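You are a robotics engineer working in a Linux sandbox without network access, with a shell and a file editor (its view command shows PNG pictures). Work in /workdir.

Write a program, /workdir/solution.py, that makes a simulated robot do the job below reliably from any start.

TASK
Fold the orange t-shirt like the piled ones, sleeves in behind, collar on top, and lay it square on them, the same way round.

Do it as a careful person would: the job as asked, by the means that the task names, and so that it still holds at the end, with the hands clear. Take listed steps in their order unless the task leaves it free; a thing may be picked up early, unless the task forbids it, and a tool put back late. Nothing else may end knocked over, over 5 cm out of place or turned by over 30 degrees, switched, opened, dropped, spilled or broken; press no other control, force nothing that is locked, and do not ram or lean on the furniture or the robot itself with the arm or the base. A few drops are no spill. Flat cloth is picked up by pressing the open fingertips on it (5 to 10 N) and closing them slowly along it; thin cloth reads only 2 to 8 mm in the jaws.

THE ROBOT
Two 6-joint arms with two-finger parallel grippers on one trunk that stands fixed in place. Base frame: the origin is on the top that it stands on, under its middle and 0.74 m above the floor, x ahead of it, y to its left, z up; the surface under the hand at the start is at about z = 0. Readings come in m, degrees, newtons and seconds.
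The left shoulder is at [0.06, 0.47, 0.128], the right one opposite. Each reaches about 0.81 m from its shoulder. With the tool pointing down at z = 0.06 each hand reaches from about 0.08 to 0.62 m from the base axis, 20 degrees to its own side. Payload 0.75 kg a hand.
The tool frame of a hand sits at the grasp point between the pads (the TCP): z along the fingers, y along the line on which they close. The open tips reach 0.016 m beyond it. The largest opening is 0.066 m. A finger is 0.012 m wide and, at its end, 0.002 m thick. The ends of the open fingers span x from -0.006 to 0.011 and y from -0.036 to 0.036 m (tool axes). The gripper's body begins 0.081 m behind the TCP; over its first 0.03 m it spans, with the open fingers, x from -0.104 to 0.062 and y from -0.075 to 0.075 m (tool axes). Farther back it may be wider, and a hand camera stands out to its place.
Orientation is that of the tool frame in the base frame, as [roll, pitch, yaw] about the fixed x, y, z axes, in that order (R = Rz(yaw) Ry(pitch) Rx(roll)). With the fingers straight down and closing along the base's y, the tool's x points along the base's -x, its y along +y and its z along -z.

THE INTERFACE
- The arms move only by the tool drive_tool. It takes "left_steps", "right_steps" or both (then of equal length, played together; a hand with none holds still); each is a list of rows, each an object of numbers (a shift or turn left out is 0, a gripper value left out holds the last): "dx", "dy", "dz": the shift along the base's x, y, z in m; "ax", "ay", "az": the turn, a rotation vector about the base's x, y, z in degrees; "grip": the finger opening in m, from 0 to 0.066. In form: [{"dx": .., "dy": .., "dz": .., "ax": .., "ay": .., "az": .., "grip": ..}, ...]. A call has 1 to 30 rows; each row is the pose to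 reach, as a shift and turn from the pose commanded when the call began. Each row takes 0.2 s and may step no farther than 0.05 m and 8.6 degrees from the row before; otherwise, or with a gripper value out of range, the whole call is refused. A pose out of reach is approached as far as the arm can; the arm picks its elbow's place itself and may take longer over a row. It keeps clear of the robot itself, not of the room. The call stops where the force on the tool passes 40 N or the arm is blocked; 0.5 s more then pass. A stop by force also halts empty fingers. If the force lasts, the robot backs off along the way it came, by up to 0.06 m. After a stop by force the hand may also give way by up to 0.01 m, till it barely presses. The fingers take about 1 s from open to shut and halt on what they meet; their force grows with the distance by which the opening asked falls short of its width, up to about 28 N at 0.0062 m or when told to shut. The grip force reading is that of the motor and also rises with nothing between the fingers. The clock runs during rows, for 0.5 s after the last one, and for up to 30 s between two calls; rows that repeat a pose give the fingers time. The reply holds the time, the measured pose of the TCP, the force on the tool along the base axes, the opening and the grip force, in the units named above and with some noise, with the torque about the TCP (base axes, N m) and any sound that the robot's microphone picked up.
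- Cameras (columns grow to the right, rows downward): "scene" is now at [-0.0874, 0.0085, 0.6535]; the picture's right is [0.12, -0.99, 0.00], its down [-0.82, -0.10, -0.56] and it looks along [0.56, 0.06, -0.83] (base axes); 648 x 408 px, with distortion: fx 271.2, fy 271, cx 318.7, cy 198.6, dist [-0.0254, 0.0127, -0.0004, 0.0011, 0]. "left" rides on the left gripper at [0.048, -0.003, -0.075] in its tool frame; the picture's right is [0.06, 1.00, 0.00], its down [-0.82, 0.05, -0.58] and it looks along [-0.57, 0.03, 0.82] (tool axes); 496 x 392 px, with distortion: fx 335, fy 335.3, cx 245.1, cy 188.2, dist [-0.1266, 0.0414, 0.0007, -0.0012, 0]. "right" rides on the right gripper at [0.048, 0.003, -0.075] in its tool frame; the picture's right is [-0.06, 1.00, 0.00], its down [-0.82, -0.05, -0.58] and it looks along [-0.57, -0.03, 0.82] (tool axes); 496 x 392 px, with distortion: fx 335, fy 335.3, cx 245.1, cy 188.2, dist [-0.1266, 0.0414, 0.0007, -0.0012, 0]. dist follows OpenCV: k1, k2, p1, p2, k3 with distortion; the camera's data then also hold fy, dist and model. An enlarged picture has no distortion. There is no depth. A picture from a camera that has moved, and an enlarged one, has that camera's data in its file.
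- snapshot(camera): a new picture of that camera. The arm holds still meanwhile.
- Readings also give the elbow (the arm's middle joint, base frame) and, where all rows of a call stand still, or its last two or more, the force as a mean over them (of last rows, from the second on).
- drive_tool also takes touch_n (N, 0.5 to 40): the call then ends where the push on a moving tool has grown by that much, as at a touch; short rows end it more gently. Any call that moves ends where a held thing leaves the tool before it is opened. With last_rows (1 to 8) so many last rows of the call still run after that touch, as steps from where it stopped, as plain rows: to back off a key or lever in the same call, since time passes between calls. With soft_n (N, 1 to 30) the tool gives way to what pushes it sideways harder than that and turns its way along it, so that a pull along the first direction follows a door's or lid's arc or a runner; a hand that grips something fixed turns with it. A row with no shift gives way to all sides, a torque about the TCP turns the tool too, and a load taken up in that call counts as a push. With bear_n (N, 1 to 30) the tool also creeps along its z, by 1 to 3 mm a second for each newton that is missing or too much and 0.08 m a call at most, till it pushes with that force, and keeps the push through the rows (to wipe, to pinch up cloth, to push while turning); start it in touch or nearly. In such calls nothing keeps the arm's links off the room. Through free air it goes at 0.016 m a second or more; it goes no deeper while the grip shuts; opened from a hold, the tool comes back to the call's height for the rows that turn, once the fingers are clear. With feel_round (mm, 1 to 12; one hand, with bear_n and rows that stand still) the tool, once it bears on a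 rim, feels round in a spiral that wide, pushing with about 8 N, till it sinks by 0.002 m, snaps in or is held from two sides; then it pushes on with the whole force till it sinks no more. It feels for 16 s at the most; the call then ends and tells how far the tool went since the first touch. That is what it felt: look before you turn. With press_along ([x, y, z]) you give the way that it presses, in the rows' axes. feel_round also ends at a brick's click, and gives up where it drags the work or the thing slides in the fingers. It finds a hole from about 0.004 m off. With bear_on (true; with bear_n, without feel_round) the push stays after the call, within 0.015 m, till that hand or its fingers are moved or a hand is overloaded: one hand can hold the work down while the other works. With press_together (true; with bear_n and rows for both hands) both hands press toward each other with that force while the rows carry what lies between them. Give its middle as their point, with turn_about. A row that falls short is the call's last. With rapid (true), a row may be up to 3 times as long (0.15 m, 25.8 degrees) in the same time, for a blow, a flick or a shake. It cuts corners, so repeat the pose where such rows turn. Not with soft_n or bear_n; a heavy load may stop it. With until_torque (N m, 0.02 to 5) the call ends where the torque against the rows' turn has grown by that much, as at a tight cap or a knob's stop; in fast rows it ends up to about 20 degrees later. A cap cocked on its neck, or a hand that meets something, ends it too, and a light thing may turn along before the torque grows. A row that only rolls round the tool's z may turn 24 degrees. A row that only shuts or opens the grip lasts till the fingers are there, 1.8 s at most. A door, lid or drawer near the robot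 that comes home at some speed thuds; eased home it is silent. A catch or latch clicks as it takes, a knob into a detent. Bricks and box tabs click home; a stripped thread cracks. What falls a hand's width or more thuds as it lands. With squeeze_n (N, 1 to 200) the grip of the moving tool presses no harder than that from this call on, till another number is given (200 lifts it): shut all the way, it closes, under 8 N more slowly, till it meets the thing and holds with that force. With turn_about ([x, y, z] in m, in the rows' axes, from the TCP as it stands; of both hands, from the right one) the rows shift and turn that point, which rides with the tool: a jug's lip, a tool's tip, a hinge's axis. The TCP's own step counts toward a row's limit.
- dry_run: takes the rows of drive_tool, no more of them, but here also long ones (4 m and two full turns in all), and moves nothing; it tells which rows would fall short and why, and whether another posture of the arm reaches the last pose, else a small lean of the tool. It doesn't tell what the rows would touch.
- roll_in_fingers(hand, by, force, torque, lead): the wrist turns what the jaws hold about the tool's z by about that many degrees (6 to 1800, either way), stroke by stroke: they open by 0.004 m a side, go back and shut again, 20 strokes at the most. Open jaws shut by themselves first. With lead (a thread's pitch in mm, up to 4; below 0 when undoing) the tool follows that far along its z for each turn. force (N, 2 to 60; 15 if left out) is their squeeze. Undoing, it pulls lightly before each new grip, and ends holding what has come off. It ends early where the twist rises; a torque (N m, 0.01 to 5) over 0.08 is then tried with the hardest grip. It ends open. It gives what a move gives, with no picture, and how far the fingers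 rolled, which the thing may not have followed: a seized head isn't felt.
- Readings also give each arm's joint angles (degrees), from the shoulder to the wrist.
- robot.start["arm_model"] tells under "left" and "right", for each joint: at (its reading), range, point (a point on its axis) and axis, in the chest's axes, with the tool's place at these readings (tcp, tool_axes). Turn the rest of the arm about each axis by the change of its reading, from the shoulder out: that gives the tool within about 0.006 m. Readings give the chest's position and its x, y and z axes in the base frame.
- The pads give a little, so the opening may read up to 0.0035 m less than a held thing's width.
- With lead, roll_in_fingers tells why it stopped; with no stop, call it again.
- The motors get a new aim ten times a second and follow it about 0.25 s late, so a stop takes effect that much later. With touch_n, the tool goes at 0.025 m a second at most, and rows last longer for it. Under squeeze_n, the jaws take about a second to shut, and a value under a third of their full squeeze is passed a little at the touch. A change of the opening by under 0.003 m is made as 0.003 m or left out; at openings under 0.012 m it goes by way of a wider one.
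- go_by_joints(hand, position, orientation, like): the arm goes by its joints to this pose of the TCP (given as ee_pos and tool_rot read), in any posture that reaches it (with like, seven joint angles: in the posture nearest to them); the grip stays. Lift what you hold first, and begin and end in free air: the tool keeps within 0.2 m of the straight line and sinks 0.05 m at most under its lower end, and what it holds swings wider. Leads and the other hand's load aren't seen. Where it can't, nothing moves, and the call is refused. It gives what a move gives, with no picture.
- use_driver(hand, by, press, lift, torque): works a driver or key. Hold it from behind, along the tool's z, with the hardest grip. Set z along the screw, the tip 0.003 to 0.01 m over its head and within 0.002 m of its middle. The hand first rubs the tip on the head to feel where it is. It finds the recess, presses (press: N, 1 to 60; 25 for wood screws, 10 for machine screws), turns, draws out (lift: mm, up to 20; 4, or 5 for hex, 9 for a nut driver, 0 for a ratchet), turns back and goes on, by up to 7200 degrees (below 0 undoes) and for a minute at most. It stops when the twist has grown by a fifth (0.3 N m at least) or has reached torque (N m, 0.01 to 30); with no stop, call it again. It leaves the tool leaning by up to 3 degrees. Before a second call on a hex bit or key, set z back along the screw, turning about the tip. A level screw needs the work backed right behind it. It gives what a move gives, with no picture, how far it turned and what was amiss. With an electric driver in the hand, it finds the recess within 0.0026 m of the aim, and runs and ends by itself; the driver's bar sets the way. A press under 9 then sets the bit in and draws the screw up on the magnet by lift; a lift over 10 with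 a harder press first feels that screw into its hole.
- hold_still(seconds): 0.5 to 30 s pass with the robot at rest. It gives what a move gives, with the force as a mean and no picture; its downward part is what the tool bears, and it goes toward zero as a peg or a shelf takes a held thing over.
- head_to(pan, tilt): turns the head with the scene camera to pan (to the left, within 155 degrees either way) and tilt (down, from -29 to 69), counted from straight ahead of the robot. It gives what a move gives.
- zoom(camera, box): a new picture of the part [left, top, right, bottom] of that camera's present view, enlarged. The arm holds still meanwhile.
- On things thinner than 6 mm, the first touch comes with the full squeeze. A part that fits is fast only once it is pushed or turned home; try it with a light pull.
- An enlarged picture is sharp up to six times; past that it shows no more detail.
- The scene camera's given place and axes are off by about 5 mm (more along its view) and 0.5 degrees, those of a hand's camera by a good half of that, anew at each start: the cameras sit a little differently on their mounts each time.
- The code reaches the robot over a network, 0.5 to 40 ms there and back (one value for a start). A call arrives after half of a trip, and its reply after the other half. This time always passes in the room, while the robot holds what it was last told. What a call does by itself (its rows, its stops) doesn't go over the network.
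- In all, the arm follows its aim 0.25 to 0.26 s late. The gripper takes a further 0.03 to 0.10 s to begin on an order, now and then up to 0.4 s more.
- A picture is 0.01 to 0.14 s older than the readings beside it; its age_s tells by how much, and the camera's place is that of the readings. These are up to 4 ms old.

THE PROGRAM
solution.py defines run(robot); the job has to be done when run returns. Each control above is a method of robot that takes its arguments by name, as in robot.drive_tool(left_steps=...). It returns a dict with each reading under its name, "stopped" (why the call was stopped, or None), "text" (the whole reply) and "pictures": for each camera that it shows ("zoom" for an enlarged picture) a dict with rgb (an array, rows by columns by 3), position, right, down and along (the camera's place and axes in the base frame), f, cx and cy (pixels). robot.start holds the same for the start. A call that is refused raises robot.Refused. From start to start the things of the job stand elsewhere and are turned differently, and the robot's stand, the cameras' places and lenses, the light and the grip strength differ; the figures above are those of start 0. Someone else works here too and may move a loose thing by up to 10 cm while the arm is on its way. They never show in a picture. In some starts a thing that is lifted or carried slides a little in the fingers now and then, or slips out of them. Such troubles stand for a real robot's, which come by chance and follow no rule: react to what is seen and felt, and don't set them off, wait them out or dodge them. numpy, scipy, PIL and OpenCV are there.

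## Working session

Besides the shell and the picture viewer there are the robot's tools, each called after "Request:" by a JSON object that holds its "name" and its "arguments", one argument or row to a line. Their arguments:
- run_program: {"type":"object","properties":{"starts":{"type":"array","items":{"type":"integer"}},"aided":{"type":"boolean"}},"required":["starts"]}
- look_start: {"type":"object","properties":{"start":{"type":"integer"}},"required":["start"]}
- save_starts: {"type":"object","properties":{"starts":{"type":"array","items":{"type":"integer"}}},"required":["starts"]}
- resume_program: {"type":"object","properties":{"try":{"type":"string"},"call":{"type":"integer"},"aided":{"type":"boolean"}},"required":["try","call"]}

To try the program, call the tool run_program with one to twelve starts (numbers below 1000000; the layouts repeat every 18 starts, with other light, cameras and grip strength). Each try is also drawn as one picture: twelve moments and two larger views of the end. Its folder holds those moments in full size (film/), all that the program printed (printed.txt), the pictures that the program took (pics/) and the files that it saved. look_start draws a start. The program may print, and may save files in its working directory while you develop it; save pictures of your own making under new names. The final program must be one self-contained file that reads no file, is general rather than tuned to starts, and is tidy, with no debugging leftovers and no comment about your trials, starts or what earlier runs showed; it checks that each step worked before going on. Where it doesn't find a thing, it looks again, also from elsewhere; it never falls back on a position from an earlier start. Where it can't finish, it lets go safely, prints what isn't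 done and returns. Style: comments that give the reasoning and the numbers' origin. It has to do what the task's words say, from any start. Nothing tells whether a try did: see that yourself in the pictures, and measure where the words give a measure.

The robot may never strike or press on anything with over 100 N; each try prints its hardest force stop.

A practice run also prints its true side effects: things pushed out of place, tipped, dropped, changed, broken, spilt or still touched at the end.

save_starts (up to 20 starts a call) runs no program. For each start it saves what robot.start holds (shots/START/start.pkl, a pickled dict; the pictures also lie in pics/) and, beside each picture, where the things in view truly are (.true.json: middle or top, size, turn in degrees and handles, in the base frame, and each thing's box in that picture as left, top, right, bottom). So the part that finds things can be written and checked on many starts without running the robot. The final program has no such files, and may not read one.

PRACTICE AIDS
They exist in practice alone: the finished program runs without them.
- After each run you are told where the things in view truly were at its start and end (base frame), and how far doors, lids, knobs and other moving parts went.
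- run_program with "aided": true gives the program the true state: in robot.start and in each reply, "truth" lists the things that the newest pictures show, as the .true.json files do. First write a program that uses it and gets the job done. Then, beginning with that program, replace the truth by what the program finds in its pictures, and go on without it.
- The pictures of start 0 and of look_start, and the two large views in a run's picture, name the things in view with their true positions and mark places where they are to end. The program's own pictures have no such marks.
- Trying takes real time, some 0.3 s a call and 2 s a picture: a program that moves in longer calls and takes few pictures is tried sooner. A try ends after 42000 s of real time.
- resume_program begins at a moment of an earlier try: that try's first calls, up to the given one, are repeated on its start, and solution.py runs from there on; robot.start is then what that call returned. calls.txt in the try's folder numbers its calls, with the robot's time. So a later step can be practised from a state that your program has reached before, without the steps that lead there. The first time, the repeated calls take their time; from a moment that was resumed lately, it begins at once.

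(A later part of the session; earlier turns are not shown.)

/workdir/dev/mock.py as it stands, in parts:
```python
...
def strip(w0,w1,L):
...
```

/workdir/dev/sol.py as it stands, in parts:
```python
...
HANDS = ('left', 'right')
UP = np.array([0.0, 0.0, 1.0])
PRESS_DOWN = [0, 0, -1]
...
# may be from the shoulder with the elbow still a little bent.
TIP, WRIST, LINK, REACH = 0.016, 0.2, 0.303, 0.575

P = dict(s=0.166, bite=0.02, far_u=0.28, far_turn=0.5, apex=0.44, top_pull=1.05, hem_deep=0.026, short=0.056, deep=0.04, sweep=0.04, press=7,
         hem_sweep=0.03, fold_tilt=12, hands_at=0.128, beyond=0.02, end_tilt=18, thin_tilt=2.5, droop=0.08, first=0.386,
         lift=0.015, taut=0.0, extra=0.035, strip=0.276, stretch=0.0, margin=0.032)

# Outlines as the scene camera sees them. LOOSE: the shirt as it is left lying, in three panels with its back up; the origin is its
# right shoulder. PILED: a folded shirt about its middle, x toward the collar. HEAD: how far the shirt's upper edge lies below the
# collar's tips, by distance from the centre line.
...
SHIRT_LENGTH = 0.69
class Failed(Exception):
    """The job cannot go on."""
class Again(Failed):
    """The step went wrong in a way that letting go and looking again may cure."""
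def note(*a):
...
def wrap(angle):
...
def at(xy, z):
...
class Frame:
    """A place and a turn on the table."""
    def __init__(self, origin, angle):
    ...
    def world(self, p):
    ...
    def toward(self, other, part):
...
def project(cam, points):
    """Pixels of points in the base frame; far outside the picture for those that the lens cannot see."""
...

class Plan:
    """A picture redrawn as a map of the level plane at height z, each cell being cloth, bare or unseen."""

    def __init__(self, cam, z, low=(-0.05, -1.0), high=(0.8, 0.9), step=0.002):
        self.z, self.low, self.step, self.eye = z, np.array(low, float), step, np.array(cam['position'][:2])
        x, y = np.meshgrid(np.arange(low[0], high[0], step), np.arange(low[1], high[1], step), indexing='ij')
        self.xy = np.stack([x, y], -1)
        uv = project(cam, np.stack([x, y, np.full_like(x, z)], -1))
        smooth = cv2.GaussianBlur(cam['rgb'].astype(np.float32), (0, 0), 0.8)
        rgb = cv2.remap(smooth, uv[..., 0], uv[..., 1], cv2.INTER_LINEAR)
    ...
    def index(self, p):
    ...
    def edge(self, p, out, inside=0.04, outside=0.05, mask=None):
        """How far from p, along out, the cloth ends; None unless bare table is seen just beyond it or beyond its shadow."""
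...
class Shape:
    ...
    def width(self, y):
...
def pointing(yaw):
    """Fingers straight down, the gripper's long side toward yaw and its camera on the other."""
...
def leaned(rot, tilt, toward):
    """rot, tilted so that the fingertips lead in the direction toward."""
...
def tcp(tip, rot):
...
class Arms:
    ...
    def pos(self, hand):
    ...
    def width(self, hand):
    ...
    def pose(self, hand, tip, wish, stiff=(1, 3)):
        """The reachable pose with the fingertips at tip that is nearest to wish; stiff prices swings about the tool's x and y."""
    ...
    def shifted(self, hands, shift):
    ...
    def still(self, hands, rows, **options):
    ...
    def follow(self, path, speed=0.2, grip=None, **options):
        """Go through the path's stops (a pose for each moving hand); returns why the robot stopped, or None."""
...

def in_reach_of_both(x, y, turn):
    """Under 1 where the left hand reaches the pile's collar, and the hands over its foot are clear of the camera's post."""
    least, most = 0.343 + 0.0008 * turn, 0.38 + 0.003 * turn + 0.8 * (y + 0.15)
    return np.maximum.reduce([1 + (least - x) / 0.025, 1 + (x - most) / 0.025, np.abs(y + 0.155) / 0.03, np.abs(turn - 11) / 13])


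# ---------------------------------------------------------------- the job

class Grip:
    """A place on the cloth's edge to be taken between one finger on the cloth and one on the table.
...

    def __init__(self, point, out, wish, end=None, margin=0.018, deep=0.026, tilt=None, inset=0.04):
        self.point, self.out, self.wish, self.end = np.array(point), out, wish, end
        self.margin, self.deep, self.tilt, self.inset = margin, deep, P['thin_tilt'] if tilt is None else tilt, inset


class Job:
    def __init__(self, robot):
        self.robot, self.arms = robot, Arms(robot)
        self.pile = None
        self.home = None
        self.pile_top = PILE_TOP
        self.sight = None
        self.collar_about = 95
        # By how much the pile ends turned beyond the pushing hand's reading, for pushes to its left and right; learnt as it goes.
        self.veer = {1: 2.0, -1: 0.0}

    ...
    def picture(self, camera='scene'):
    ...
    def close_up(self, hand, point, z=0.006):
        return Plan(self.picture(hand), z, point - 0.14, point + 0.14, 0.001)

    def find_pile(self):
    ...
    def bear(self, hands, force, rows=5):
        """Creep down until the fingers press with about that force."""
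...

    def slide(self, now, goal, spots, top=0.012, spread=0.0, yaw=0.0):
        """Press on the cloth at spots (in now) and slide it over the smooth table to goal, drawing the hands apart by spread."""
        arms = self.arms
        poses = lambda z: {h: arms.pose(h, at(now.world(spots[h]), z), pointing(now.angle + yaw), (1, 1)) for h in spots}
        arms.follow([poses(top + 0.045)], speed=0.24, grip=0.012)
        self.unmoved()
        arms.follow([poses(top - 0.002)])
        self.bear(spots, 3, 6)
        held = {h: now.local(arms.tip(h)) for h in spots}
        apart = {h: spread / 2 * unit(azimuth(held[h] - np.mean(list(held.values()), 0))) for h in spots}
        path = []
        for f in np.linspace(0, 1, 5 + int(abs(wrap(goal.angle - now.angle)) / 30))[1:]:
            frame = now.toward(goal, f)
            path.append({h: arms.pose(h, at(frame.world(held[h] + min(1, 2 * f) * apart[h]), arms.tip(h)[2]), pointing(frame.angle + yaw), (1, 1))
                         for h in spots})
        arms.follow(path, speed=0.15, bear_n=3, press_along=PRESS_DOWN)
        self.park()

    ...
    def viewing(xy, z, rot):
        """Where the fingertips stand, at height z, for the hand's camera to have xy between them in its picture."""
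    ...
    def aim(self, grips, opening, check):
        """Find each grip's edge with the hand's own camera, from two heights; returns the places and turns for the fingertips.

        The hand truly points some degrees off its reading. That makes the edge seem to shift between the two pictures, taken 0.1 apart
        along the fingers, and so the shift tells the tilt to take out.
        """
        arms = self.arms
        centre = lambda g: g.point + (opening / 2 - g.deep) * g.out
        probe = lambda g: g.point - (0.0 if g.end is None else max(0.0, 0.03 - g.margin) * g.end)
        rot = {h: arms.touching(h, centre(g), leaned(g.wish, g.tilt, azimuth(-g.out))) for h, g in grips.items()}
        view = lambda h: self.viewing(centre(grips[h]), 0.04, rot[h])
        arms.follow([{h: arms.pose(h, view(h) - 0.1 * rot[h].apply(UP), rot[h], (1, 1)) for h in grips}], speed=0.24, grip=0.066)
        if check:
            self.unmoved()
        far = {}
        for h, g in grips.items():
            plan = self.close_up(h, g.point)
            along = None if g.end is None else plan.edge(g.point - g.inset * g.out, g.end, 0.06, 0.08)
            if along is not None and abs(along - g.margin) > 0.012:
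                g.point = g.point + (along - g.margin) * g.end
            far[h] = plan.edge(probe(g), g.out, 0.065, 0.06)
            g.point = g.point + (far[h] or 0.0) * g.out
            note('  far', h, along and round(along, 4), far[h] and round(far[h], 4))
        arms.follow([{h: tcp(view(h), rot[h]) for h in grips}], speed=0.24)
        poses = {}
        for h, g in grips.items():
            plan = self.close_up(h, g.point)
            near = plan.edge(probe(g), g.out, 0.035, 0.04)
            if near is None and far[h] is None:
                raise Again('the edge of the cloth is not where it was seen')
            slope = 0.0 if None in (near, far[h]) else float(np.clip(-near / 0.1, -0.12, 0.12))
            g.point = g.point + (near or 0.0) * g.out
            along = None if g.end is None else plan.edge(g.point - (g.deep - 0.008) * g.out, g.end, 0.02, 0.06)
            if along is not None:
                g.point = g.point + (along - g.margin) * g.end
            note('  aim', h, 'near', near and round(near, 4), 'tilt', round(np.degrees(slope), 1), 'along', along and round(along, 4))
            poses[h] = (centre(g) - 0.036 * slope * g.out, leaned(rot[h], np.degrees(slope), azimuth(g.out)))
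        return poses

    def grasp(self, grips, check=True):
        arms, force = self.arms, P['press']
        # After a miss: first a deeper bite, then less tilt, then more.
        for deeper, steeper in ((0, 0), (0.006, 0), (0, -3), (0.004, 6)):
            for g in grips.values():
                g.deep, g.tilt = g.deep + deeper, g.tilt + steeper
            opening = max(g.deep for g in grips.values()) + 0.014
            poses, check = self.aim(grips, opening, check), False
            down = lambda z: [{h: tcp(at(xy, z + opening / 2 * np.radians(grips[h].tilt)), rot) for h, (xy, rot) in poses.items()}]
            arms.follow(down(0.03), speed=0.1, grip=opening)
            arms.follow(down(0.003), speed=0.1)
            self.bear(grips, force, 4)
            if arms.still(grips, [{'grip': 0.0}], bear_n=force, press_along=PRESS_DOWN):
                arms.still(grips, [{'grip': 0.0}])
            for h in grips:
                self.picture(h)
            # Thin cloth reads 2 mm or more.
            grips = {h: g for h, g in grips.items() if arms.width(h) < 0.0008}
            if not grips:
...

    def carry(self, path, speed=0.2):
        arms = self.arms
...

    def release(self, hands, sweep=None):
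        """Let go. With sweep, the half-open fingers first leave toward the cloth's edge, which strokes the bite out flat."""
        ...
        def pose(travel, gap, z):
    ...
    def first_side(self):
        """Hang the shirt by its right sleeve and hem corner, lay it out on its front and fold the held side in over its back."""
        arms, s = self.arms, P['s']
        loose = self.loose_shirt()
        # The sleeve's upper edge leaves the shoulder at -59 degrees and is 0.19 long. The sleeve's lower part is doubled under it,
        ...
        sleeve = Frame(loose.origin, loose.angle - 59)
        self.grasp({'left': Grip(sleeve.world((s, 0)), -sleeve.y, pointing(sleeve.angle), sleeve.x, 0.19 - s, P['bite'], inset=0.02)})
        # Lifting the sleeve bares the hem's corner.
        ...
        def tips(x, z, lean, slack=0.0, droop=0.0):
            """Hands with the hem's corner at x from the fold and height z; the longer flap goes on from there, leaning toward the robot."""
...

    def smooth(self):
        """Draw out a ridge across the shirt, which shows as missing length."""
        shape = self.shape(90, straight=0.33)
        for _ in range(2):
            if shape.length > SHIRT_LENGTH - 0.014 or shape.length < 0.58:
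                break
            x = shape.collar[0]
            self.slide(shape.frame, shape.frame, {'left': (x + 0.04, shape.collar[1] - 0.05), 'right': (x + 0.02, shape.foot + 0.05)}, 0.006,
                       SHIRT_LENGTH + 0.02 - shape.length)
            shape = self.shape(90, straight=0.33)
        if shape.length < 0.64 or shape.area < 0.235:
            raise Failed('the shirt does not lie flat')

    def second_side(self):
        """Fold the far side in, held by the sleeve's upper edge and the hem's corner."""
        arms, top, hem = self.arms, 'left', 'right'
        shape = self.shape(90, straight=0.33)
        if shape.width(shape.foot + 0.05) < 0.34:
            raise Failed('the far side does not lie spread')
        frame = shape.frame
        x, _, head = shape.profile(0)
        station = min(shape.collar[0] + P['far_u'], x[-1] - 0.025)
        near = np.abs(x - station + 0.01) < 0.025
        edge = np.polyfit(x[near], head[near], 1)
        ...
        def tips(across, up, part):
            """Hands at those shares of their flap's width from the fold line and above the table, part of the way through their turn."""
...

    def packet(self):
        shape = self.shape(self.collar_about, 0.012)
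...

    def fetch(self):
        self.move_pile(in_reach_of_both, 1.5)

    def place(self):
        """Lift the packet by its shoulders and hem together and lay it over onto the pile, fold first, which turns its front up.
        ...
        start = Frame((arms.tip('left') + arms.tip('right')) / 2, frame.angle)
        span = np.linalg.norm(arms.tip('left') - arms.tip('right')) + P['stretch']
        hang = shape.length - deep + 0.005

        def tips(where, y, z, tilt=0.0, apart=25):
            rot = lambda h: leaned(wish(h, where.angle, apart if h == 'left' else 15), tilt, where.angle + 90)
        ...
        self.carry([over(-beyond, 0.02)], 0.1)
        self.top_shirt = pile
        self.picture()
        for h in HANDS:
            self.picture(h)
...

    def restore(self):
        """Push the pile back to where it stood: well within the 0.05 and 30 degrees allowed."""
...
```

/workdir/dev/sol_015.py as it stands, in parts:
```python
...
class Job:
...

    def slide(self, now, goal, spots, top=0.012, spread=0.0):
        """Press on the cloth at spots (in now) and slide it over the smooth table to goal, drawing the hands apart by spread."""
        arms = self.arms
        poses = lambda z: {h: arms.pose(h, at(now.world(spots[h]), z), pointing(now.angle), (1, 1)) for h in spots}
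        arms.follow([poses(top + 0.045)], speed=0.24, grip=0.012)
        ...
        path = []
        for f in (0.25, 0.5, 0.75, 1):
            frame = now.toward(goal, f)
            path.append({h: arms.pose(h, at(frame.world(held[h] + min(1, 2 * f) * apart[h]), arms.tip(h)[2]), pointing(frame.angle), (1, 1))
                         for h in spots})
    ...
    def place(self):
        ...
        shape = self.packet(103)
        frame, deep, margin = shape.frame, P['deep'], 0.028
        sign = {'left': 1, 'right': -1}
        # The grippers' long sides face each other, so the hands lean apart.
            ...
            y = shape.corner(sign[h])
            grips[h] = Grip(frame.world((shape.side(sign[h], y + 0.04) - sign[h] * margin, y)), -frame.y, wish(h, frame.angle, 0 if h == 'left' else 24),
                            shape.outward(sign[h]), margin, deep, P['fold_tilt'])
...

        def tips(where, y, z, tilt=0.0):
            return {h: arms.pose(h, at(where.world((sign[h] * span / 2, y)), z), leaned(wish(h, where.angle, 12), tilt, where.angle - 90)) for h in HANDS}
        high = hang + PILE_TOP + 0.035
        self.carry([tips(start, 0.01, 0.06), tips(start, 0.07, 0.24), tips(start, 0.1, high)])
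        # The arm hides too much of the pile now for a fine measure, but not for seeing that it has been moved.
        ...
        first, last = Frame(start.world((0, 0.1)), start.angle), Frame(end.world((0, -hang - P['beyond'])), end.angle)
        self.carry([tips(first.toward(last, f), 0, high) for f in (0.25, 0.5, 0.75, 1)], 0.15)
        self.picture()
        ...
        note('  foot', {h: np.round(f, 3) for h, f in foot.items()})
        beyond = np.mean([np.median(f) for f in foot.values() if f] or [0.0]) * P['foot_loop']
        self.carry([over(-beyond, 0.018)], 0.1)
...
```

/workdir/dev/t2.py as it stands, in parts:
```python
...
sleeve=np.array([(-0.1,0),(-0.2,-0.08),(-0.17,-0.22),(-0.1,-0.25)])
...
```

```bash
cd /workdir; python - <<'E'
import re
s=open('dev/sol.py').read(); old=open('dev/sol_015.py').read()
def between(t,a,b): i=t.index(a); return t[i:t.index(b,i)]
def swap(a,b,new=None):
    global s
    s=s.replace(between(s,a,b),new if new is not None else between(old,a,b))
def rep(a,b):
    global s
    assert s.count(a)==1,(s.count(a),a)
    s=s.replace(a,b)
swap('def in_reach_of_both','# ---------------------------------------------------------------- the job')
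swap('    def packet(','    def fetch(')
swap('    def place(','    def restore(')
swap('P = dict(','\n# Outlines as',"""P = dict(cuff=0.015, bite=0.023, far_u=0.28, far_turn=0.5, apex=0.44, top_pull=1.05, hem_deep=0.026, short=0.056, deep=0.036, sweep=0.035, press=7,
         hem_sweep=0.03, fold_tilt=12, over=0.014, beyond=0.025, end_tilt=18, thin_tilt=2.5, droop=0.08, first=0.386,
         lift=0.015, taut=0.0, extra=0.05, strip=0.276, stretch=0.01, margin=0.06, flare=0, pinch=0.635)
""")
rep("        self.collar_about = 95\n","        self.mount = {h: mount_error(robot.start['pictures'][h], self.arms.pos(h), self.arms.rot(h), self.arms.width(h)) for h in HANDS}\n        note('mount', self.mount)\n")
rep("spread=0.0, yaw=0.0):","spread=0.0):")
rep("pointing(now.angle + yaw)","pointing(now.angle)")
rep("for f in np.linspace(0, 1, 5 + int(abs(wrap(goal.angle - now.angle)) / 30))[1:]:","for f in (0.25, 0.5, 0.75, 1):")
rep("pointing(frame.angle + yaw)","pointing(frame.angle)")
rep("TIP, WRIST, LINK, REACH = 0.016, 0.2, 0.303, 0.575\n","TIP, WRIST, LINK, REACH = 0.016, 0.2, 0.303, 0.575\n# The corner of a fingertip on the camera's side, in tool axes.\nCORNER = np.array([0.0075, 0.0, TIP])\n")
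rep("class Plan:\n",'''def mount_error(cam, position, rot, opening):
    """Where a hand's camera truly sits, from its given place and in tool axes, told by where it sees its own black fingertips."""
    grey = cv2.GaussianBlur(cam['rgb'].astype(np.float32), (0, 0), 0.8).max(-1)
    dark = grey < 0.42 * np.percentile(grey, 90)
    corners = position + rot.apply([CORNER + (0, side * (opening / 2 + 0.001), 0) for side in (-1, 1)])
    seen = []
    for (u, v), inward in zip(project(cam, corners).astype(int) - 35, (1, -1)):
        rows, columns = np.nonzero(dark[v:v + 70, u:u + 70])
        if not len(rows):
            return np.zeros(3)
        k = np.argmax(inward * columns - rows)
        seen.append((u + columns[k], v + rows[k]))
    mm = optimize.least_squares(lambda d: (project(cam, corners - d / 1000) - seen).ravel(), np.ones(3), diff_step=0.05).x
    # The mounts differ by a few millimetres; much more means that something else dark was taken for a finger.
    return rot.inv().apply(mm / 1000) if np.linalg.norm(mm) < 10 else np.zeros(3)


class Plan:
''')
rep("""        return Plan(self.picture(hand), z, point - 0.14, point + 0.14, 0.001)
""","""        cam = self.picture(hand)
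        self.view[hand] = dict(cam, position=cam['position'] + self.arms.rot(hand).apply(self.mount[hand]))
        return Plan(self.view[hand], z, point - 0.14, point + 0.14, 0.001)
""")
rep("        self.sight = None\n","        self.sight = None\n        self.view = {}\n")
swap('    def __init__(self, point, out, wish','\n\nclass Job',"""    def __init__(self, point, out, wish, end=None, margin=0.018, deep=0.026, tilt=None, inset=0.04, exact=False):
        self.point, self.out, self.wish, self.end = np.array(point), out, wish, end
        self.margin, self.deep, self.tilt, self.inset, self.exact = margin, deep, P['thin_tilt'] if tilt is None else tilt, inset, exact
""")
rep("""        view = lambda h: self.viewing(centre(grips[h]), 0.04, rot[h])
""","""        # A far corner has to be in the picture too.
        corner = lambda g: g.point + max(0.0, g.margin - 0.03) * (0.0 if g.end is None else g.end)
        view = lambda h: self.viewing(centre(grips[h]) + 0.6 * (corner(grips[h]) - grips[h].point), 0.04, rot[h])
""")
rep("""plan.edge(g.point - g.inset * g.out, g.end, 0.06, 0.08)
""","""plan.edge(g.point - g.inset * g.out, g.end, 0.08 - g.margin, 0.06 + g.margin)
""")
rep("plan.edge(g.point - (g.deep - 0.008) * g.out, g.end, 0.02, 0.06)","plan.edge(g.point - (g.deep - 0.008) * g.out, g.end, 0.04 - g.margin, 0.04 + g.margin)")
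rep("        arms.follow([{h: tcp(view(h), rot[h]) for h in grips}], speed=0.24)\n","        arms.follow([{h: arms.pose(h, view(h), rot[h], (1, 1)) for h in grips}], speed=0.24)\n")
swap('    def grasp(','    def carry(','''    def off_corner(self, hand, grip, opening):
        """The shift that fingers resting beside a corner still lack.

        A leaning hand's camera looks so flatly at the table that each millimetre by which the hand's height is misread moves the
        corner by two. The touch tells that height, so the last picture is read again with it.
        """
        finger = self.arms.pos(hand) + self.arms.rot(hand).apply(CORNER)
        plan = Plan(self.view[hand], finger[2] + 0.003, finger[:2] - 0.14, finger[:2] + 0.14, 0.001)
        along = plan.edge(finger[:2] - 0.012 * grip.out, grip.end, 0.04, 0.07)
        shift = (0.0 if along is None else along - grip.margin) * grip.end
        across = plan.edge(finger[:2] + shift - 0.005 * grip.end, grip.out, 0.02, 0.03)
        note('  off corner', along, across)
        return shift + (0.0 if across is None else across + opening / 2 - grip.deep) * grip.out

    def touch_down(self, grips, poses, opening):
        arms = self.arms
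        down = lambda z: [{h: tcp(at(xy, z + opening / 2 * np.radians(grips[h].tilt)), rot) for h, (xy, rot) in poses.items()}]
        arms.follow(down(0.03), speed=0.1, grip=opening)
        arms.follow(down(0.003), speed=0.1)
        self.bear(grips, P['press'], 4)
        for h in (h for h in grips if grips[h].exact):
            for _ in range(2):
                shift = self.off_corner(h, grips[h], opening)
                if np.linalg.norm(shift) < 0.005:
                    break
                tip, rot = arms.tip(h) + at(shift, 0), poses[h][1]
                arms.follow([arms.shifted([h], 0.05 * UP)], speed=0.15)
                arms.follow([{h: tcp(tip + 0.02 * UP, rot)}], speed=0.1)
                arms.follow([{h: tcp(tip, rot)}], speed=0.1)
                self.bear([h], P['press'], 4)

    def grasp(self, grips, check=True):
        arms = self.arms
        # After a miss: first a deeper bite, then less tilt, then more.
        for deeper, steeper in ((0, 0), (0.006, 0), (0, -3), (0.004, 6)):
            for g in grips.values():
                g.deep, g.tilt = g.deep + deeper, g.tilt + steeper
            opening = max(g.deep for g in grips.values()) + 0.014
            self.touch_down(grips, self.aim(grips, opening, check), opening)
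            before, check = {h: arms.tip(h) for h in grips}, False
            if arms.still(grips, [{'grip': 0.0}], bear_n=P['press'], press_along=PRESS_DOWN):
                arms.still(grips, [{'grip': 0.0}])
            for h in grips:
                self.picture(h)
            # Thin cloth reads 2 mm or more.
            grips = {h: g for h, g in grips.items() if arms.width(h) < 0.0008}
            if not grips:
                return
            for h, g in grips.items():
                # A hand that was drawn off the cloth as it shut stood on its outer finger alone.
                if (arms.tip(h) - before[h])[:2] @ g.out > 0.15 * opening:
                    g.tilt -= 5
                note('  MISSED', h, g.tilt)
            arms.follow([arms.shifted(grips, 0.05 * UP)])
        raise Again('the fingers do not get hold of the cloth')

''')
rep("        arms, s = self.arms, P['s']\n","        arms, s = self.arms, 0.166\n")
rep("sleeve.x, 0.19 - s, P['bite'], inset=0.02)})","sleeve.x, P['cuff'], P['bite'], 1.0, 0.02, True)})")
rep("Grip(sleeve.world((s, 0)),","Grip(sleeve.world((0.19 - P['cuff'], 0)),")
swap('    def smooth(','    def second_side(','''    def smooth(self):
        """Draw out a ridge across the shirt, which shows as missing length."""
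        arms = self.arms
        shape = self.shape(90, straight=0.33)
        for rounds in range(3):
            missing, frame, (x, y) = SHIRT_LENGTH - shape.length, shape.frame, shape.collar
            if missing < 0.014 + 0.004 * rounds or missing > 0.13:
                break
            if shape.length > P['pinch'] + 0.03 * rounds:
                self.slide(frame, frame, {'left': (x + 0.04, y - 0.05), 'right': (x + 0.02, shape.foot + 0.05)}, 0.006, missing + 0.02)
            else:
                # A pleat this deep would lie under the pressing finger, so the shirt is drawn by its edges: beside the collar and at the hem.
                way = {'left': frame.y, 'right': -frame.y}
                self.grasp({'left': Grip(frame.world((x + 0.1, y - 0.02)), frame.y, pointing(frame.angle), deep=0.022),
                            'right': Grip(frame.world((x + 0.06, shape.foot)), -frame.y, pointing(frame.angle), deep=0.022)})
                pulled = {h: arms.tip(h) + at((missing / 2 + 0.008) * way[h], 0) for h in HANDS}
                self.carry([{h: arms.pose(h, pulled[h] + 0.025 * UP, pointing(frame.angle)) for h in HANDS}], 0.1)
                self.release(HANDS)
            shape = self.shape(90, straight=0.33)
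        if shape.length < 0.64 or shape.area < 0.235:
            raise Failed('the shirt does not lie flat')

''')
# place
rep("        frame, deep, margin = shape.frame, P['deep'], 0.028\n","        frame, deep, margin = shape.frame, P['deep'], P['margin']\n        apart = np.interp(margin, (0.03, 0.045, 0.06, 0.075), (10, 16, 22, 28))\n")
rep("wish(h, frame.angle, 0 if h == 'left' else 24)","wish(h, frame.angle, apart if h == 'left' else max(apart, 24))")
rep("""        span = np.linalg.norm(arms.tip('left') - arms.tip('right'))
""","""        span = np.linalg.norm(arms.tip('left') - arms.tip('right'))
        lean = {h: np.degrees(np.arcsin(-sign[h] * arms.rot(h).apply(UP)[:2] @ frame.x)) for h in HANDS}
        note('  lean', lean, span)
""")
rep("""        def tips(where, y, z, tilt=0.0):
            return {h: arms.pose(h, at(where.world((sign[h] * span / 2, y)), z), leaned(wish(h, where.angle, 12), tilt, where.angle - 90)) for h in HANDS}
""","""        def tips(where, y, z, tilt=0.0, part=1.0):
            rot = lambda h: leaned(wish(h, where.angle, lean[h] + part * P['flare']), tilt, where.angle - 90)
            return {h: arms.pose(h, at(where.world((sign[h] * (span + part * P['stretch']) / 2, y)), z), rot(h)) for h in HANDS}
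""")
rep("self.carry([tips(start, 0.01, 0.06), tips(start, 0.07, 0.24), tips(start, 0.1, high)])","self.carry([tips(start, 0.01, 0.06, 0, 0), tips(start, 0.07, 0.24, 0, 0), tips(start, 0.1, high, 0, 0)])")
rep("self.carry([tips(first.toward(last, f), 0, high) for f in (0.25, 0.5, 0.75, 1)], 0.15)","self.carry([tips(first.toward(last, f), 0, high, 0, f) for f in (0.25, 0.5, 0.75, 1)], 0.15)")
rep(" * P['foot_loop']","")
rep("        self.top_shirt = pile\n        for h","        self.top_shirt = pile\n        self.picture()\n        for h")
open('dev/sol.py','w').write(s)
E
sed -n '/    def place(/,/    def restore(/p' dev/sol.py; cat dev/t2.py; cat dev/mock.py
```

```text
    def place(self):
        """Lift the packet by its folded end and lay it over onto the pile, collar first, which turns its front up."""
        arms = self.arms
        self.find_pile()
        pile = self.top_shirt
        shape = self.packet(103)
        frame, deep, margin = shape.frame, P['deep'], P['margin']
        apart = np.interp(margin, (0.03, 0.045, 0.06, 0.075), (10, 16, 22, 28))
        sign = {'left': 1, 'right': -1}
        # The grippers' long sides face each other, so the hands lean apart.
        wish = lambda h, angle, apart: leaned(pointing(angle + 90 + sign[h] * 90), apart, angle + 90 + sign[h] * 90)
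        grips = {}
        for h in HANDS:
            y = shape.corner(sign[h])
            grips[h] = Grip(frame.world((shape.side(sign[h], y + 0.04) - sign[h] * margin, y)), -frame.y, wish(h, frame.angle, apart if h == 'left' else max(apart, 24)),
                            shape.outward(sign[h]), margin, deep, P['fold_tilt'])
        self.grasp(grips)
        start = Frame((arms.tip('left') + arms.tip('right')) / 2, frame.angle)
        span = np.linalg.norm(arms.tip('left') - arms.tip('right'))
        lean = {h: np.degrees(np.arcsin(-sign[h] * arms.rot(h).apply(UP)[:2] @ frame.x)) for h in HANDS}
        note('  lean', lean, span)
        hang = shape.length - deep

        def tips(where, y, z, tilt=0.0, part=1.0):
            rot = lambda h: leaned(wish(h, where.angle, lean[h] + part * P['flare']), tilt, where.angle - 90)
            return {h: arms.pose(h, at(where.world((sign[h] * (span + part * P['stretch']) / 2, y)), z), rot(h)) for h in HANDS}
        high = hang + PILE_TOP + 0.035
        self.carry([tips(start, 0.01, 0.06, 0, 0), tips(start, 0.07, 0.24, 0, 0), tips(start, 0.1, high, 0, 0)])
        # The arm hides too much of the pile now for a fine measure, but not for seeing that it has been moved.
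        before = self.pile
        if not self.find_pile().near(before, 0.02, 6):
            note('  PILE MOVED')
            pile = self.top_shirt
        end = Frame(pile.world((PILE_FOOT + deep - P['over'], 0)), pile.angle + 90)
        # The collar is set down a little too far out, so that the last of the laying draws the shirt taut.
        first, last = Frame(start.world((0, 0.1)), start.angle), Frame(end.world((0, -hang - P['beyond'])), end.angle)
        self.carry([tips(first.toward(last, f), 0, high, 0, f) for f in (0.25, 0.5, 0.75, 1)], 0.15)
        self.picture()
        over = lambda x, z: tips(end, -x, PILE_TOP + z, P['end_tilt'])
        self.pile_top = 0.06
        self.carry([over(hang + P['beyond'] - 0.01, hang + 0.005), over(0.83 * hang, 0.9 * hang), over(0.52 * hang, 0.63 * hang),
                    over(0.2 * hang, 0.31 * hang), over(0.035, 0.06)], 0.12)
        # From here the hands' own cameras see the pile's foot, free of the errors of the arms' readings.
        foot = {}
        for h in HANDS:
            plan = self.close_up(h, pile.world((PILE_FOOT, sign[h] * 0.11)), 0.03)
            found = [plan.edge(pile.world((PILE_FOOT, sign[h] * v)), -pile.x, 0.03, 0.035) for v in np.arange(0.07, 0.125, 0.01)]
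            foot[h] = [f for f in found if f is not None]
        note('  foot', {h: np.round(f, 3) for h, f in foot.items()})
        beyond = np.mean([np.median(f) for f in foot.values() if f] or [0.0])
        self.carry([over(-beyond, 0.018)], 0.1)
        self.top_shirt = pile
        self.picture()
        for h in HANDS:
            self.picture(h)
        self.release(HANDS, at(-P['sweep'] * pile.x, 0.006))

    def restore(self):
import sys; sys.path.insert(0,'/workdir/dev')
import mock,sol,rig; from sol import *
rig.log=print
half=np.array([(-0.143,-0.63),(0.2485,-0.63),(0.2485,-0.25),(0.31,-0.25),(0.373,-0.11),(0.214,0),(0.093,0.043),(0.077,0.06),(0.04,0.038),(-0.04,0.038),(-0.077,0.06),(-0.093,0.043),(-0.143,0.025)])
sleeve=np.array([(-0.1,0),(-0.2,-0.08),(-0.17,-0.22),(-0.1,-0.25)])
for v,pile in [(dict(),Frame((0.47,-0.68),-19)),(dict(),Frame((0.39,-0.645),19)),(dict(),Frame((0.44,-0.41),0)),(dict(),Frame((0.345,-0.6),-19)),(dict(),Frame((0.497,-0.54),-3))]:
    P.update(v); print('=====',v)
    m=mock.Mock(); job=Job(rig.Spy(m) if len(sys.argv)>1 else m); m.pile=[(pile.world(PILED),0.039)]
    m.polys=[(Frame((0.44,-0.22 if pile.origin[1]<-0.5 else -0.02),5).world(LOOSE),0.006)]
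    old,olds=job.slide,job.shove
    def slide(now,goal,*a,**k):
        old(now,goal,*a,**k); m.polys=[(goal.world(now.local(q)),z) for q,z in m.polys]
        if len(a)>2 and now is goal: m.polys=[(f.world(half),0.006),(f.world(sleeve),0.006)]
    def shove(*a):
        goal=olds(*a); m.pile=[(goal.world(PILED),m.pile[0][1]),(goal.world(PILED),0.005),(goal.world(PILED),0.02)]; return goal
    job.slide,job.shove=slide,shove
    job.park(); job.make_room(); job.first_side(); print('-- second')
    f=Frame((0.308,0.26),0); m.polys=[(f.world(half*[1,0.96]),0.006),(f.world(sleeve),0.006)]; job.smooth(); m.polys.pop(); job.second_side(); print('-- halve')
    m.polys=[(Frame((0.308,0.35),0).world(mock.strip(0.143,0.143,0.69)),0.006)]; job.line_up(); job.halve()
    m.polys=[(Frame((0.32,0.17),-4).world(mock.strip(0.143,0.143,0.36)),0.006)]
    for n in ('aside','fetch','place','restore'):
        print('--',n); getattr(job,n)()
        if n=='place': m.polys=[]; m.pile[0]=(m.pile[0][0],0.06)
    print('t',m.t)
import sys,pickle,numpy as np,cv2
sys.path.insert(0,'/workdir/dev')
from scipy.spatial.transform import Rotation as Rot
def ik(sh,p,R):
    w=p-R.apply([0,0,0.2])-sh; az=np.arctan2(w[1],w[0]); r=np.hypot(w[0],w[1]); d=np.linalg.norm(w); a,b=0.306,0.30
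    if d>a+b-0.005: return 'far %.3f'%d
    el=np.degrees(np.pi-np.arccos((a*a+b*b-d*d)/(2*a*b))); up=np.arctan2(w[2],r)+np.arccos((a*a+d*d-b*b)/(2*a*d))
    j2=90-np.degrees(up)-10   # from vertical, approx offset
    fa=up-np.radians(el); f=np.array([np.cos(az)*np.cos(fa),np.sin(az)*np.cos(fa),np.sin(fa)]); z=R.apply([0,0,1])
    j6=np.degrees(np.arccos(np.clip(f@z,-1,1)))
    side=np.array([-np.sin(az),np.cos(az),0]); n=np.cross(f,z); n/=np.linalg.norm(n)+1e-9
    j5=np.degrees(np.arctan2(np.cross(side,n)@f,side@n)); y=R.apply([0,1,0]); j7=np.degrees(np.arctan2(np.cross(n,y)@z,n@y))
    out=[]
    if j6>120: out.append('pitch %.0f'%j6)
    if j6<15: out.append('wrist straight %.0f'%j6)
    if abs(j7)>160: out.append('roll %.0f'%j7)
    if abs(j5)>120: out.append('j5 %.0f'%j5)
    if j2<-70 or el>165: out.append('j2 %.0f el %.0f'%(j2,el))
    return ' '.join(out)
BALLS=np.array([(-0.09,0,-0.112,0.03),(-0.05,0,-0.13,0.018),(0.05,0,-0.078,0.014)]+[(x,y,-0.093,0.018) for x in(-0.02,0.02) for y in(-0.06,-0.03,0,0.03,0.06)]+[(0,0,z,0.032) for z in(-0.13,-0.165,-0.2)]+[(0,0,-0.04,0.022)])
def balls(sh,p,R):
    w=p-R.apply([0,0,0.2])-sh; az=np.arctan2(w[1],w[0]); r=np.hypot(w[0],w[1]); d=min(np.linalg.norm(w),0.6); a,b=0.306,0.30
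    up=np.arctan2(w[2],r)+np.arccos((a*a+d*d-b*b)/(2*a*d)); el=a*np.array([np.cos(az)*np.cos(up),np.sin(az)*np.cos(up),np.sin(up)])
    arm=[(*(sh+el+(w-el)*f),0.035) for f in np.linspace(0,1,8)]
    return np.vstack([np.c_[p+R.apply(BALLS[:,:3]),BALLS[:,3]],arm])
class Mock:
    class Refused(Exception): pass
    def __init__(s,n=8):
        s.start=pickle.load(open(f'/workdir/shots/{n}/start.pkl','rb')); s.t=0; s.polys=[]
        s.p={h:np.array(s.start[h+'_ee_pos']) for h in('left','right')}; s.R={h:Rot.from_euler('xyz',s.start[h+'_tool_rot'],degrees=True) for h in s.p}
        s.w=dict.fromkeys(s.p,0.066); s.f=dict.fromkeys(s.p,0); s.head=(0,50)
    def reply(s):
        r=dict(stopped=None,text='',t=round(s.t,1))
        for h in s.p: r.update({h+'_ee_pos':s.p[h].copy(),h+'_tool_rot':s.R[h].as_euler('xyz',degrees=True),h+'_width':s.w[h],h+'_gripper_force':28,h+'_wrist_force':[0,0,s.f[h]]})
        return r
    def head_to(s,pan,tilt): s.head=(pan,tilt); s.t+=1; return s.reply()
    def zoom(s,**k): return s.reply()
    def hold_still(s,seconds): s.t+=seconds; return s.reply()
    def drive_tool(s,**k):
        import traceback
        who='.'.join([f.name for f in traceback.extract_stack()[-6:-1] if f.name not in('drive','follow','still','<module>')][-2:])
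        SH={h:np.array([0.06,0.47 if h=='left' else -0.47,0.128]) for h in s.p}
        base={h:(s.p[h],s.R[h]) for h in s.p}; hs=[h for h in s.p if k.get(h+'_steps')]; n=len(k[hs[0]+'_steps']); assert n<=30
        bad={h:[] for h in s.p}; gap=(9,); pole=(9,); low=(9,); own=(9,)
        for i in range(n):
            for h in hs:
                r=k[h+'_steps'][i]; p0,R0=base[h]
                p=p0+[r.get(a,0) for a in('dx','dy','dz')]; R=Rot.from_rotvec([r.get(a,0) for a in('ax','ay','az')],degrees=True)*R0
                assert np.linalg.norm(p-s.p[h])<=0.05 and np.degrees((R*s.R[h].inv()).magnitude())<=8.6
                s.p[h],s.R[h]=p,R
                if 'grip' in r: assert 0<=r['grip']<=0.066; s.w[h]=max(r['grip'],0.0025)
                e=ik(SH[h],p,R)
                if e: bad[h].append(f'{p.round(2)} {e}')
                s.f[h]=k.get('bear_n',0)
            B={h:balls(SH[h],s.p[h],s.R[h]) for h in s.p}; L,R_=B['left'],B['right']
            d=np.linalg.norm(L[:,None,:3]-R_[None,:,:3],axis=-1)-L[:,None,3]-R_[None,:,3]
            gap=min(gap,(round(d.min(),3),np.unravel_index(d.argmin(),d.shape),tuple(s.p['left'].round(2)),tuple(s.p['right'].round(2))))
            for h in hs:
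                d=np.hypot(B[h][:,0],B[h][:,1])-B[h][:,3]-np.where(B[h][:,2]<0.12,0.055,0.03); pole=min(pole,(round(d.min(),3),h,int(d.argmin()),tuple(s.p[h].round(2))))
                d=np.linalg.norm(B[h][:16,:3]-np.c_[np.tile(SH[h][:2],(16,1)),np.clip(B[h][:16,2],0,0.2)],axis=1)-B[h][:16,3]-0.06; own=min(own,(round(d.min(),3),h,int(d.argmin()),tuple(s.p[h].round(2))))
                d=B[h][:13,2]-B[h][:13,3]; low=min(low,(round(d.min(),3),h,int(d.argmin()),tuple(s.p[h].round(2))))
        f=lambda t:str(t).replace('np.float64','').replace('np.int64','')
        for h in hs:
            if bad[h]: print('   !!',who,h,len(bad[h]),bad[h][0],'...',bad[h][-1])
        if gap[0]<0.035: print('   !! gap',who,f(gap))
        if pole[0]<0.03: print('   !! pole',who,f(pole))
        if own[0]<0.03: print('   !! own base',who,f(own))
        if low[0]<0.03: print('   !! low',who,f(low))
        s.t+=0.5+0.2*n; return s.reply()
    def snapshot(s,camera):
        c=dict(s.start['pictures'][camera])
        if camera=='scene':
            R=Rot.from_euler('ZY',s.head,degrees=True); c.update(along=R.apply([1,0,0]),right=R.apply([0,-1,0]),down=R.apply([0,0,-1]))
        else:
            R=s.R[camera]; c.update(position=s.p[camera]+R.apply([0.048,0,-0.075]),right=R.apply([0,1,0]),down=R.apply([-0.819,0,-0.574]),along=R.apply([-0.574,0,0.819]))
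        c.pop('dist'); H,W=c['rgb'].shape[:2]; u,v=np.meshgrid(np.arange(W),np.arange(H))
        d=c['along']+((u-c['cx'])/c['f'])[...,None]*c['right']+((v-c['cy'])/c['fy'])[...,None]*c['down']
        im=np.full((H,W,3),200,np.uint8)
        for poly,z in s.polys+getattr(s,'pile',[]):
            m=np.zeros((2400,2400),np.uint8); cv2.fillPoly(m,[((np.array(poly)+1.2)*1000).astype(np.int32)],1)
            t=(z-c['position'][2])/np.minimum(d[...,2],-1e-3); q=np.clip(((c['position']+t[...,None]*d)[...,:2]+1.2)*1000,0,2399).astype(int)
            im[m[q[...,1],q[...,0]]>0]=(200,100,52)
        c['rgb']=im; r=s.reply(); r['pictures']={camera:c}; return r
def strip(w0,w1,L):
    "x across, y to the collar (0 at the tips)"
    return np.array([(-w0,-L),(w1,-L),(w1,-0.036),(0.093,-0.017),(0.077,0),(0.04,-0.022),(-0.04,-0.022),(-0.077,0),(-0.093,-0.017),(-w0,-0.036)])
```

```bash
cd /workdir; python - <<'E'
s=open('dev/t2.py').read()
a=s.index('for v,pile in'); b=s.index('\n',a)
s=s[:a]+"for v,pile in [(dict(margin=0.03,flare=15),Frame((0.47,-0.68),-19)),(dict(margin=0.045,flare=15,pinch=0.7),Frame((0.39,-0.645),19)),(dict(margin=0.06,flare=12),Frame((0.44,-0.41),0)),(dict(margin=0.075,flare=0,droop=0.05),Frame((0.345,-0.6),-19)),(dict(margin=0.06,flare=0),Frame((0.497,-0.54),-3))]:"+s[b:]
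s=s.replace("    job.slide,job.shove=slide,shove\n","    job.slide,job.shove=slide,shove\n    oldr=job.release\n    def release(*a):\n        oldr(*a)\n        if sys._getframe(1).f_code.co_name=='smooth': m.polys=[(f.world(half),0.006),(f.world(sleeve),0.006)]\n    job.release=release\n")
s=s.replace("mock.strip(0.143,0.143,0.36)","mock.strip(0.14,0.14,0.35)")
open('dev/t2.py','w').write(s)
E
timeout 550 python dev/t2.py 2>&1 | grep -E '!!|^t|Error|Failed|=====|off corner|lean|mount|File|aim|far ' | cut -c1-220 | head -120
```

```text
===== {'margin': 0.03, 'flare': 15}
mount {'left': array([-0.00108395,  0.0010691 ,  0.00088483]), 'right': array([-0.00259089,  0.00203124, -0.00070911])}
  far left 0.021 -0.002
  aim left near -0.0 tilt 0.0 along 0.016
  off corner 0.030999999999999972 0.002999999999999975
  off corner 0.01599999999999996 0.003999999999999976
  far right None -0.002
  aim right near -0.0 tilt 0.0 along None
  far left None -0.0
  far right 0.014 -0.004
  aim left near -0.0 tilt 0.0 along None
  aim right near 0.001 tilt -0.6 along 0.014
  far left 0.021 -0.002
  far right 0.024 -0.003
  aim left near -0.0 tilt 0.0 along 0.021
  aim right near -0.0 tilt 0.0 along 0.025
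   !! pole grasp.aim ((0.025), 'right', 24, ((0.16), (0.03), (0.14)))
  far left 0.033 0.001
  far right 0.023 -0.003
  aim left near -0.0 tilt 0.0 along 0.033
  aim right near -0.0 tilt 0.0 along 0.022
  lean {'left': np.float64(1.0000000000000058), 'right': np.float64(24.000000000000004)} 0.2142187339982651
t 237.90000000000012
===== {'margin': 0.045, 'flare': 15, 'pinch': 0.7}
mount {'left': array([-0.00108395,  0.0010691 ,  0.00088483]), 'right': array([-0.00259089,  0.00203124, -0.00070911])}
  far left 0.021 -0.002
  aim left near -0.0 tilt 0.0 along 0.016
  off corner 0.030999999999999972 0.002999999999999975
  off corner 0.01599999999999996 0.003999999999999976
  far right None -0.002
  aim right near -0.0 tilt 0.0 along None
  far left None -0.001
  far right None 0.004
  aim left near -0.001 tilt 0.6 along None
  aim right near -0.0 tilt 0.0 along None
  far left None -0.0
  far right 0.014 -0.004
  aim left near -0.0 tilt 0.0 along None
  aim right near 0.001 tilt -0.6 along 0.014
  far left 0.021 -0.002
  far right 0.024 -0.003
  aim left near -0.0 tilt 0.0 along 0.021
  aim right near -0.0 tilt 0.0 along 0.025
  far left 0.048 -0.0
  far right 0.038 -0.003
  aim left near -0.0 tilt 0.0 along 0.049
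  aim right near -0.0 tilt 0.0 along 0.038
   !! gap grasp.touch_down ((0.024), ((0), (0)), ((0.45), (0.13), (0.05)), ((0.26), (0.09), (0.05)))
   !! gap grasp.touch_down ((0.024), ((0), (0)), ((0.45), (0.13), (0.02)), ((0.26), (0.09), (0.02)))
   !! gap touch_down.bear ((0.024), ((0), (0)), ((0.45), (0.13), (0.02)), ((0.26), (0.09), (0.02)))
   !! gap place.grasp ((0.024), ((0), (0)), ((0.45), (0.13), (0.02)), ((0.26), (0.09), (0.02)))
  lean {'left': np.float64(7.000000000000001), 'right': np.float64(24.000000000000004)} 0.18620845857036886
   !! gap place.carry ((0.024), ((0), (0)), ((0.44), (0.14), (0.08)), ((0.26), (0.1), (0.07)))
   !! pole release.release ((0.025), 'left', 23, ((0.16), (-0.11), (0.08)))
   !! own base release.release ((0.025), 'right', 15, ((0.2), (-0.32), (0.07)))
   !! pole release.release ((0.024), 'left', 23, ((0.16), (-0.11), (0.11)))
   !! own base release.release ((0.025), 'right', 12, ((0.2), (-0.32), (0.1)))
   !! pole release.park ((0.024), 'left', 23, ((0.16), (-0.11), (0.14)))
   !! own base release.park ((0.007), 'right', 12, ((0.21), (-0.36), (0.17)))
t 239.6000000000001
===== {'margin': 0.06, 'flare': 12}
mount {'left': array([-0.00108395,  0.0010691 ,  0.00088483]), 'right': array([-0.00259089,  0.00203124, -0.00070911])}
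  far left 0.022 -0.003
  aim left near -0.0 tilt 0.0 along 0.019
  off corner 0.02899999999999997 0.002999999999999975
  off corner 0.01799999999999996 0.004999999999999977
  far right None -0.002
  aim right near -0.0 tilt 0.0 along None
  far left None -0.001
  far right None 0.004
  aim left near -0.001 tilt 0.6 along None
  aim right near -0.0 tilt 0.0 along None
  far left None -0.0
  far right 0.014 -0.004
  aim left near -0.0 tilt 0.0 along None
  aim right near 0.001 tilt -0.6 along 0.014
  far left 0.021 -0.002
  far right 0.024 -0.003
  aim left near -0.0 tilt 0.0 along 0.021
  aim right near -0.0 tilt 0.0 along 0.025
  far left 0.064 0.001
  far right 0.053 -0.003
  aim left near -0.0 tilt 0.0 along 0.063
  aim right near -0.0 tilt 0.0 along 0.052
   !! gap grasp.touch_down ((-0.001), ((0), (0)), ((0.43), (0.13), (0.05)), ((0.27), (0.09), (0.05)))
   !! gap grasp.touch_down ((-0.001), ((0), (0)), ((0.43), (0.13), (0.02)), ((0.27), (0.09), (0.02)))
   !! gap touch_down.bear ((-0.001), ((0), (0)), ((0.43), (0.13), (0.02)), ((0.27), (0.09), (0.02)))
   !! gap place.grasp ((-0.001), ((0), (0)), ((0.43), (0.13), (0.02)), ((0.27), (0.09), (0.02)))
  lean {'left': np.float64(10.000000000000016), 'right': np.float64(24.0)} 0.15422692153589804
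   !! gap place.carry ((-0.001), ((0), (0)), ((0.43), (0.13), (0.05)), ((0.27), (0.1), (0.05)))
t 237.2000000000001
===== {'margin': 0.075, 'flare': 0, 'droop': 0.05}
mount {'left': array([-0.00108395,  0.0010691 ,  0.00088483]), 'right': array([-0.00259089,  0.00203124, -0.00070911])}
  far left 0.021 -0.002
  aim left near -0.0 tilt 0.0 along 0.016
  off corner 0.030999999999999972 0.002999999999999975
  off corner 0.01599999999999996 0.003999999999999976
  far right None -0.002
  aim right near -0.0 tilt 0.0 along None
   !! first_side.carry left 1 [0.57 0.22 0.66] j5 133 ... [0.57 0.22 0.66] j5 133
  far left None -0.001
  far right None 0.004
  aim left near -0.001 tilt 0.6 along None
  aim right near -0.0 tilt 0.0 along None
  far left None -0.0
  far right 0.014 -0.004
  aim left near -0.0 tilt 0.0 along None
  aim right near 0.001 tilt -0.6 along 0.014
  far left 0.021 -0.002
  far right 0.024 -0.003
  aim left near -0.0 tilt 0.0 along 0.021
  aim right near -0.0 tilt 0.0 along 0.025
   !! pole grasp.aim ((0.02), 'right', 24, ((0.17), (0.04), (0.14)))
  far left 0.078 0.001
  far right 0.068 -0.003
  aim left near -0.0 tilt 0.0 along 0.078
  aim right near -0.0 tilt 0.0 along 0.067
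   !! gap grasp.touch_down ((-0.006), ((0), (0)), ((0.42), (0.12), (0.05)), ((0.29), (0.1), (0.05)))
   !! gap grasp.touch_down ((-0.006), ((0), (0)), ((0.42), (0.12), (0.02)), ((0.29), (0.1), (0.02)))
   !! gap touch_down.bear ((-0.006), ((0), (0)), ((0.42), (0.12), (0.02)), ((0.29), (0.1), (0.02)))
```

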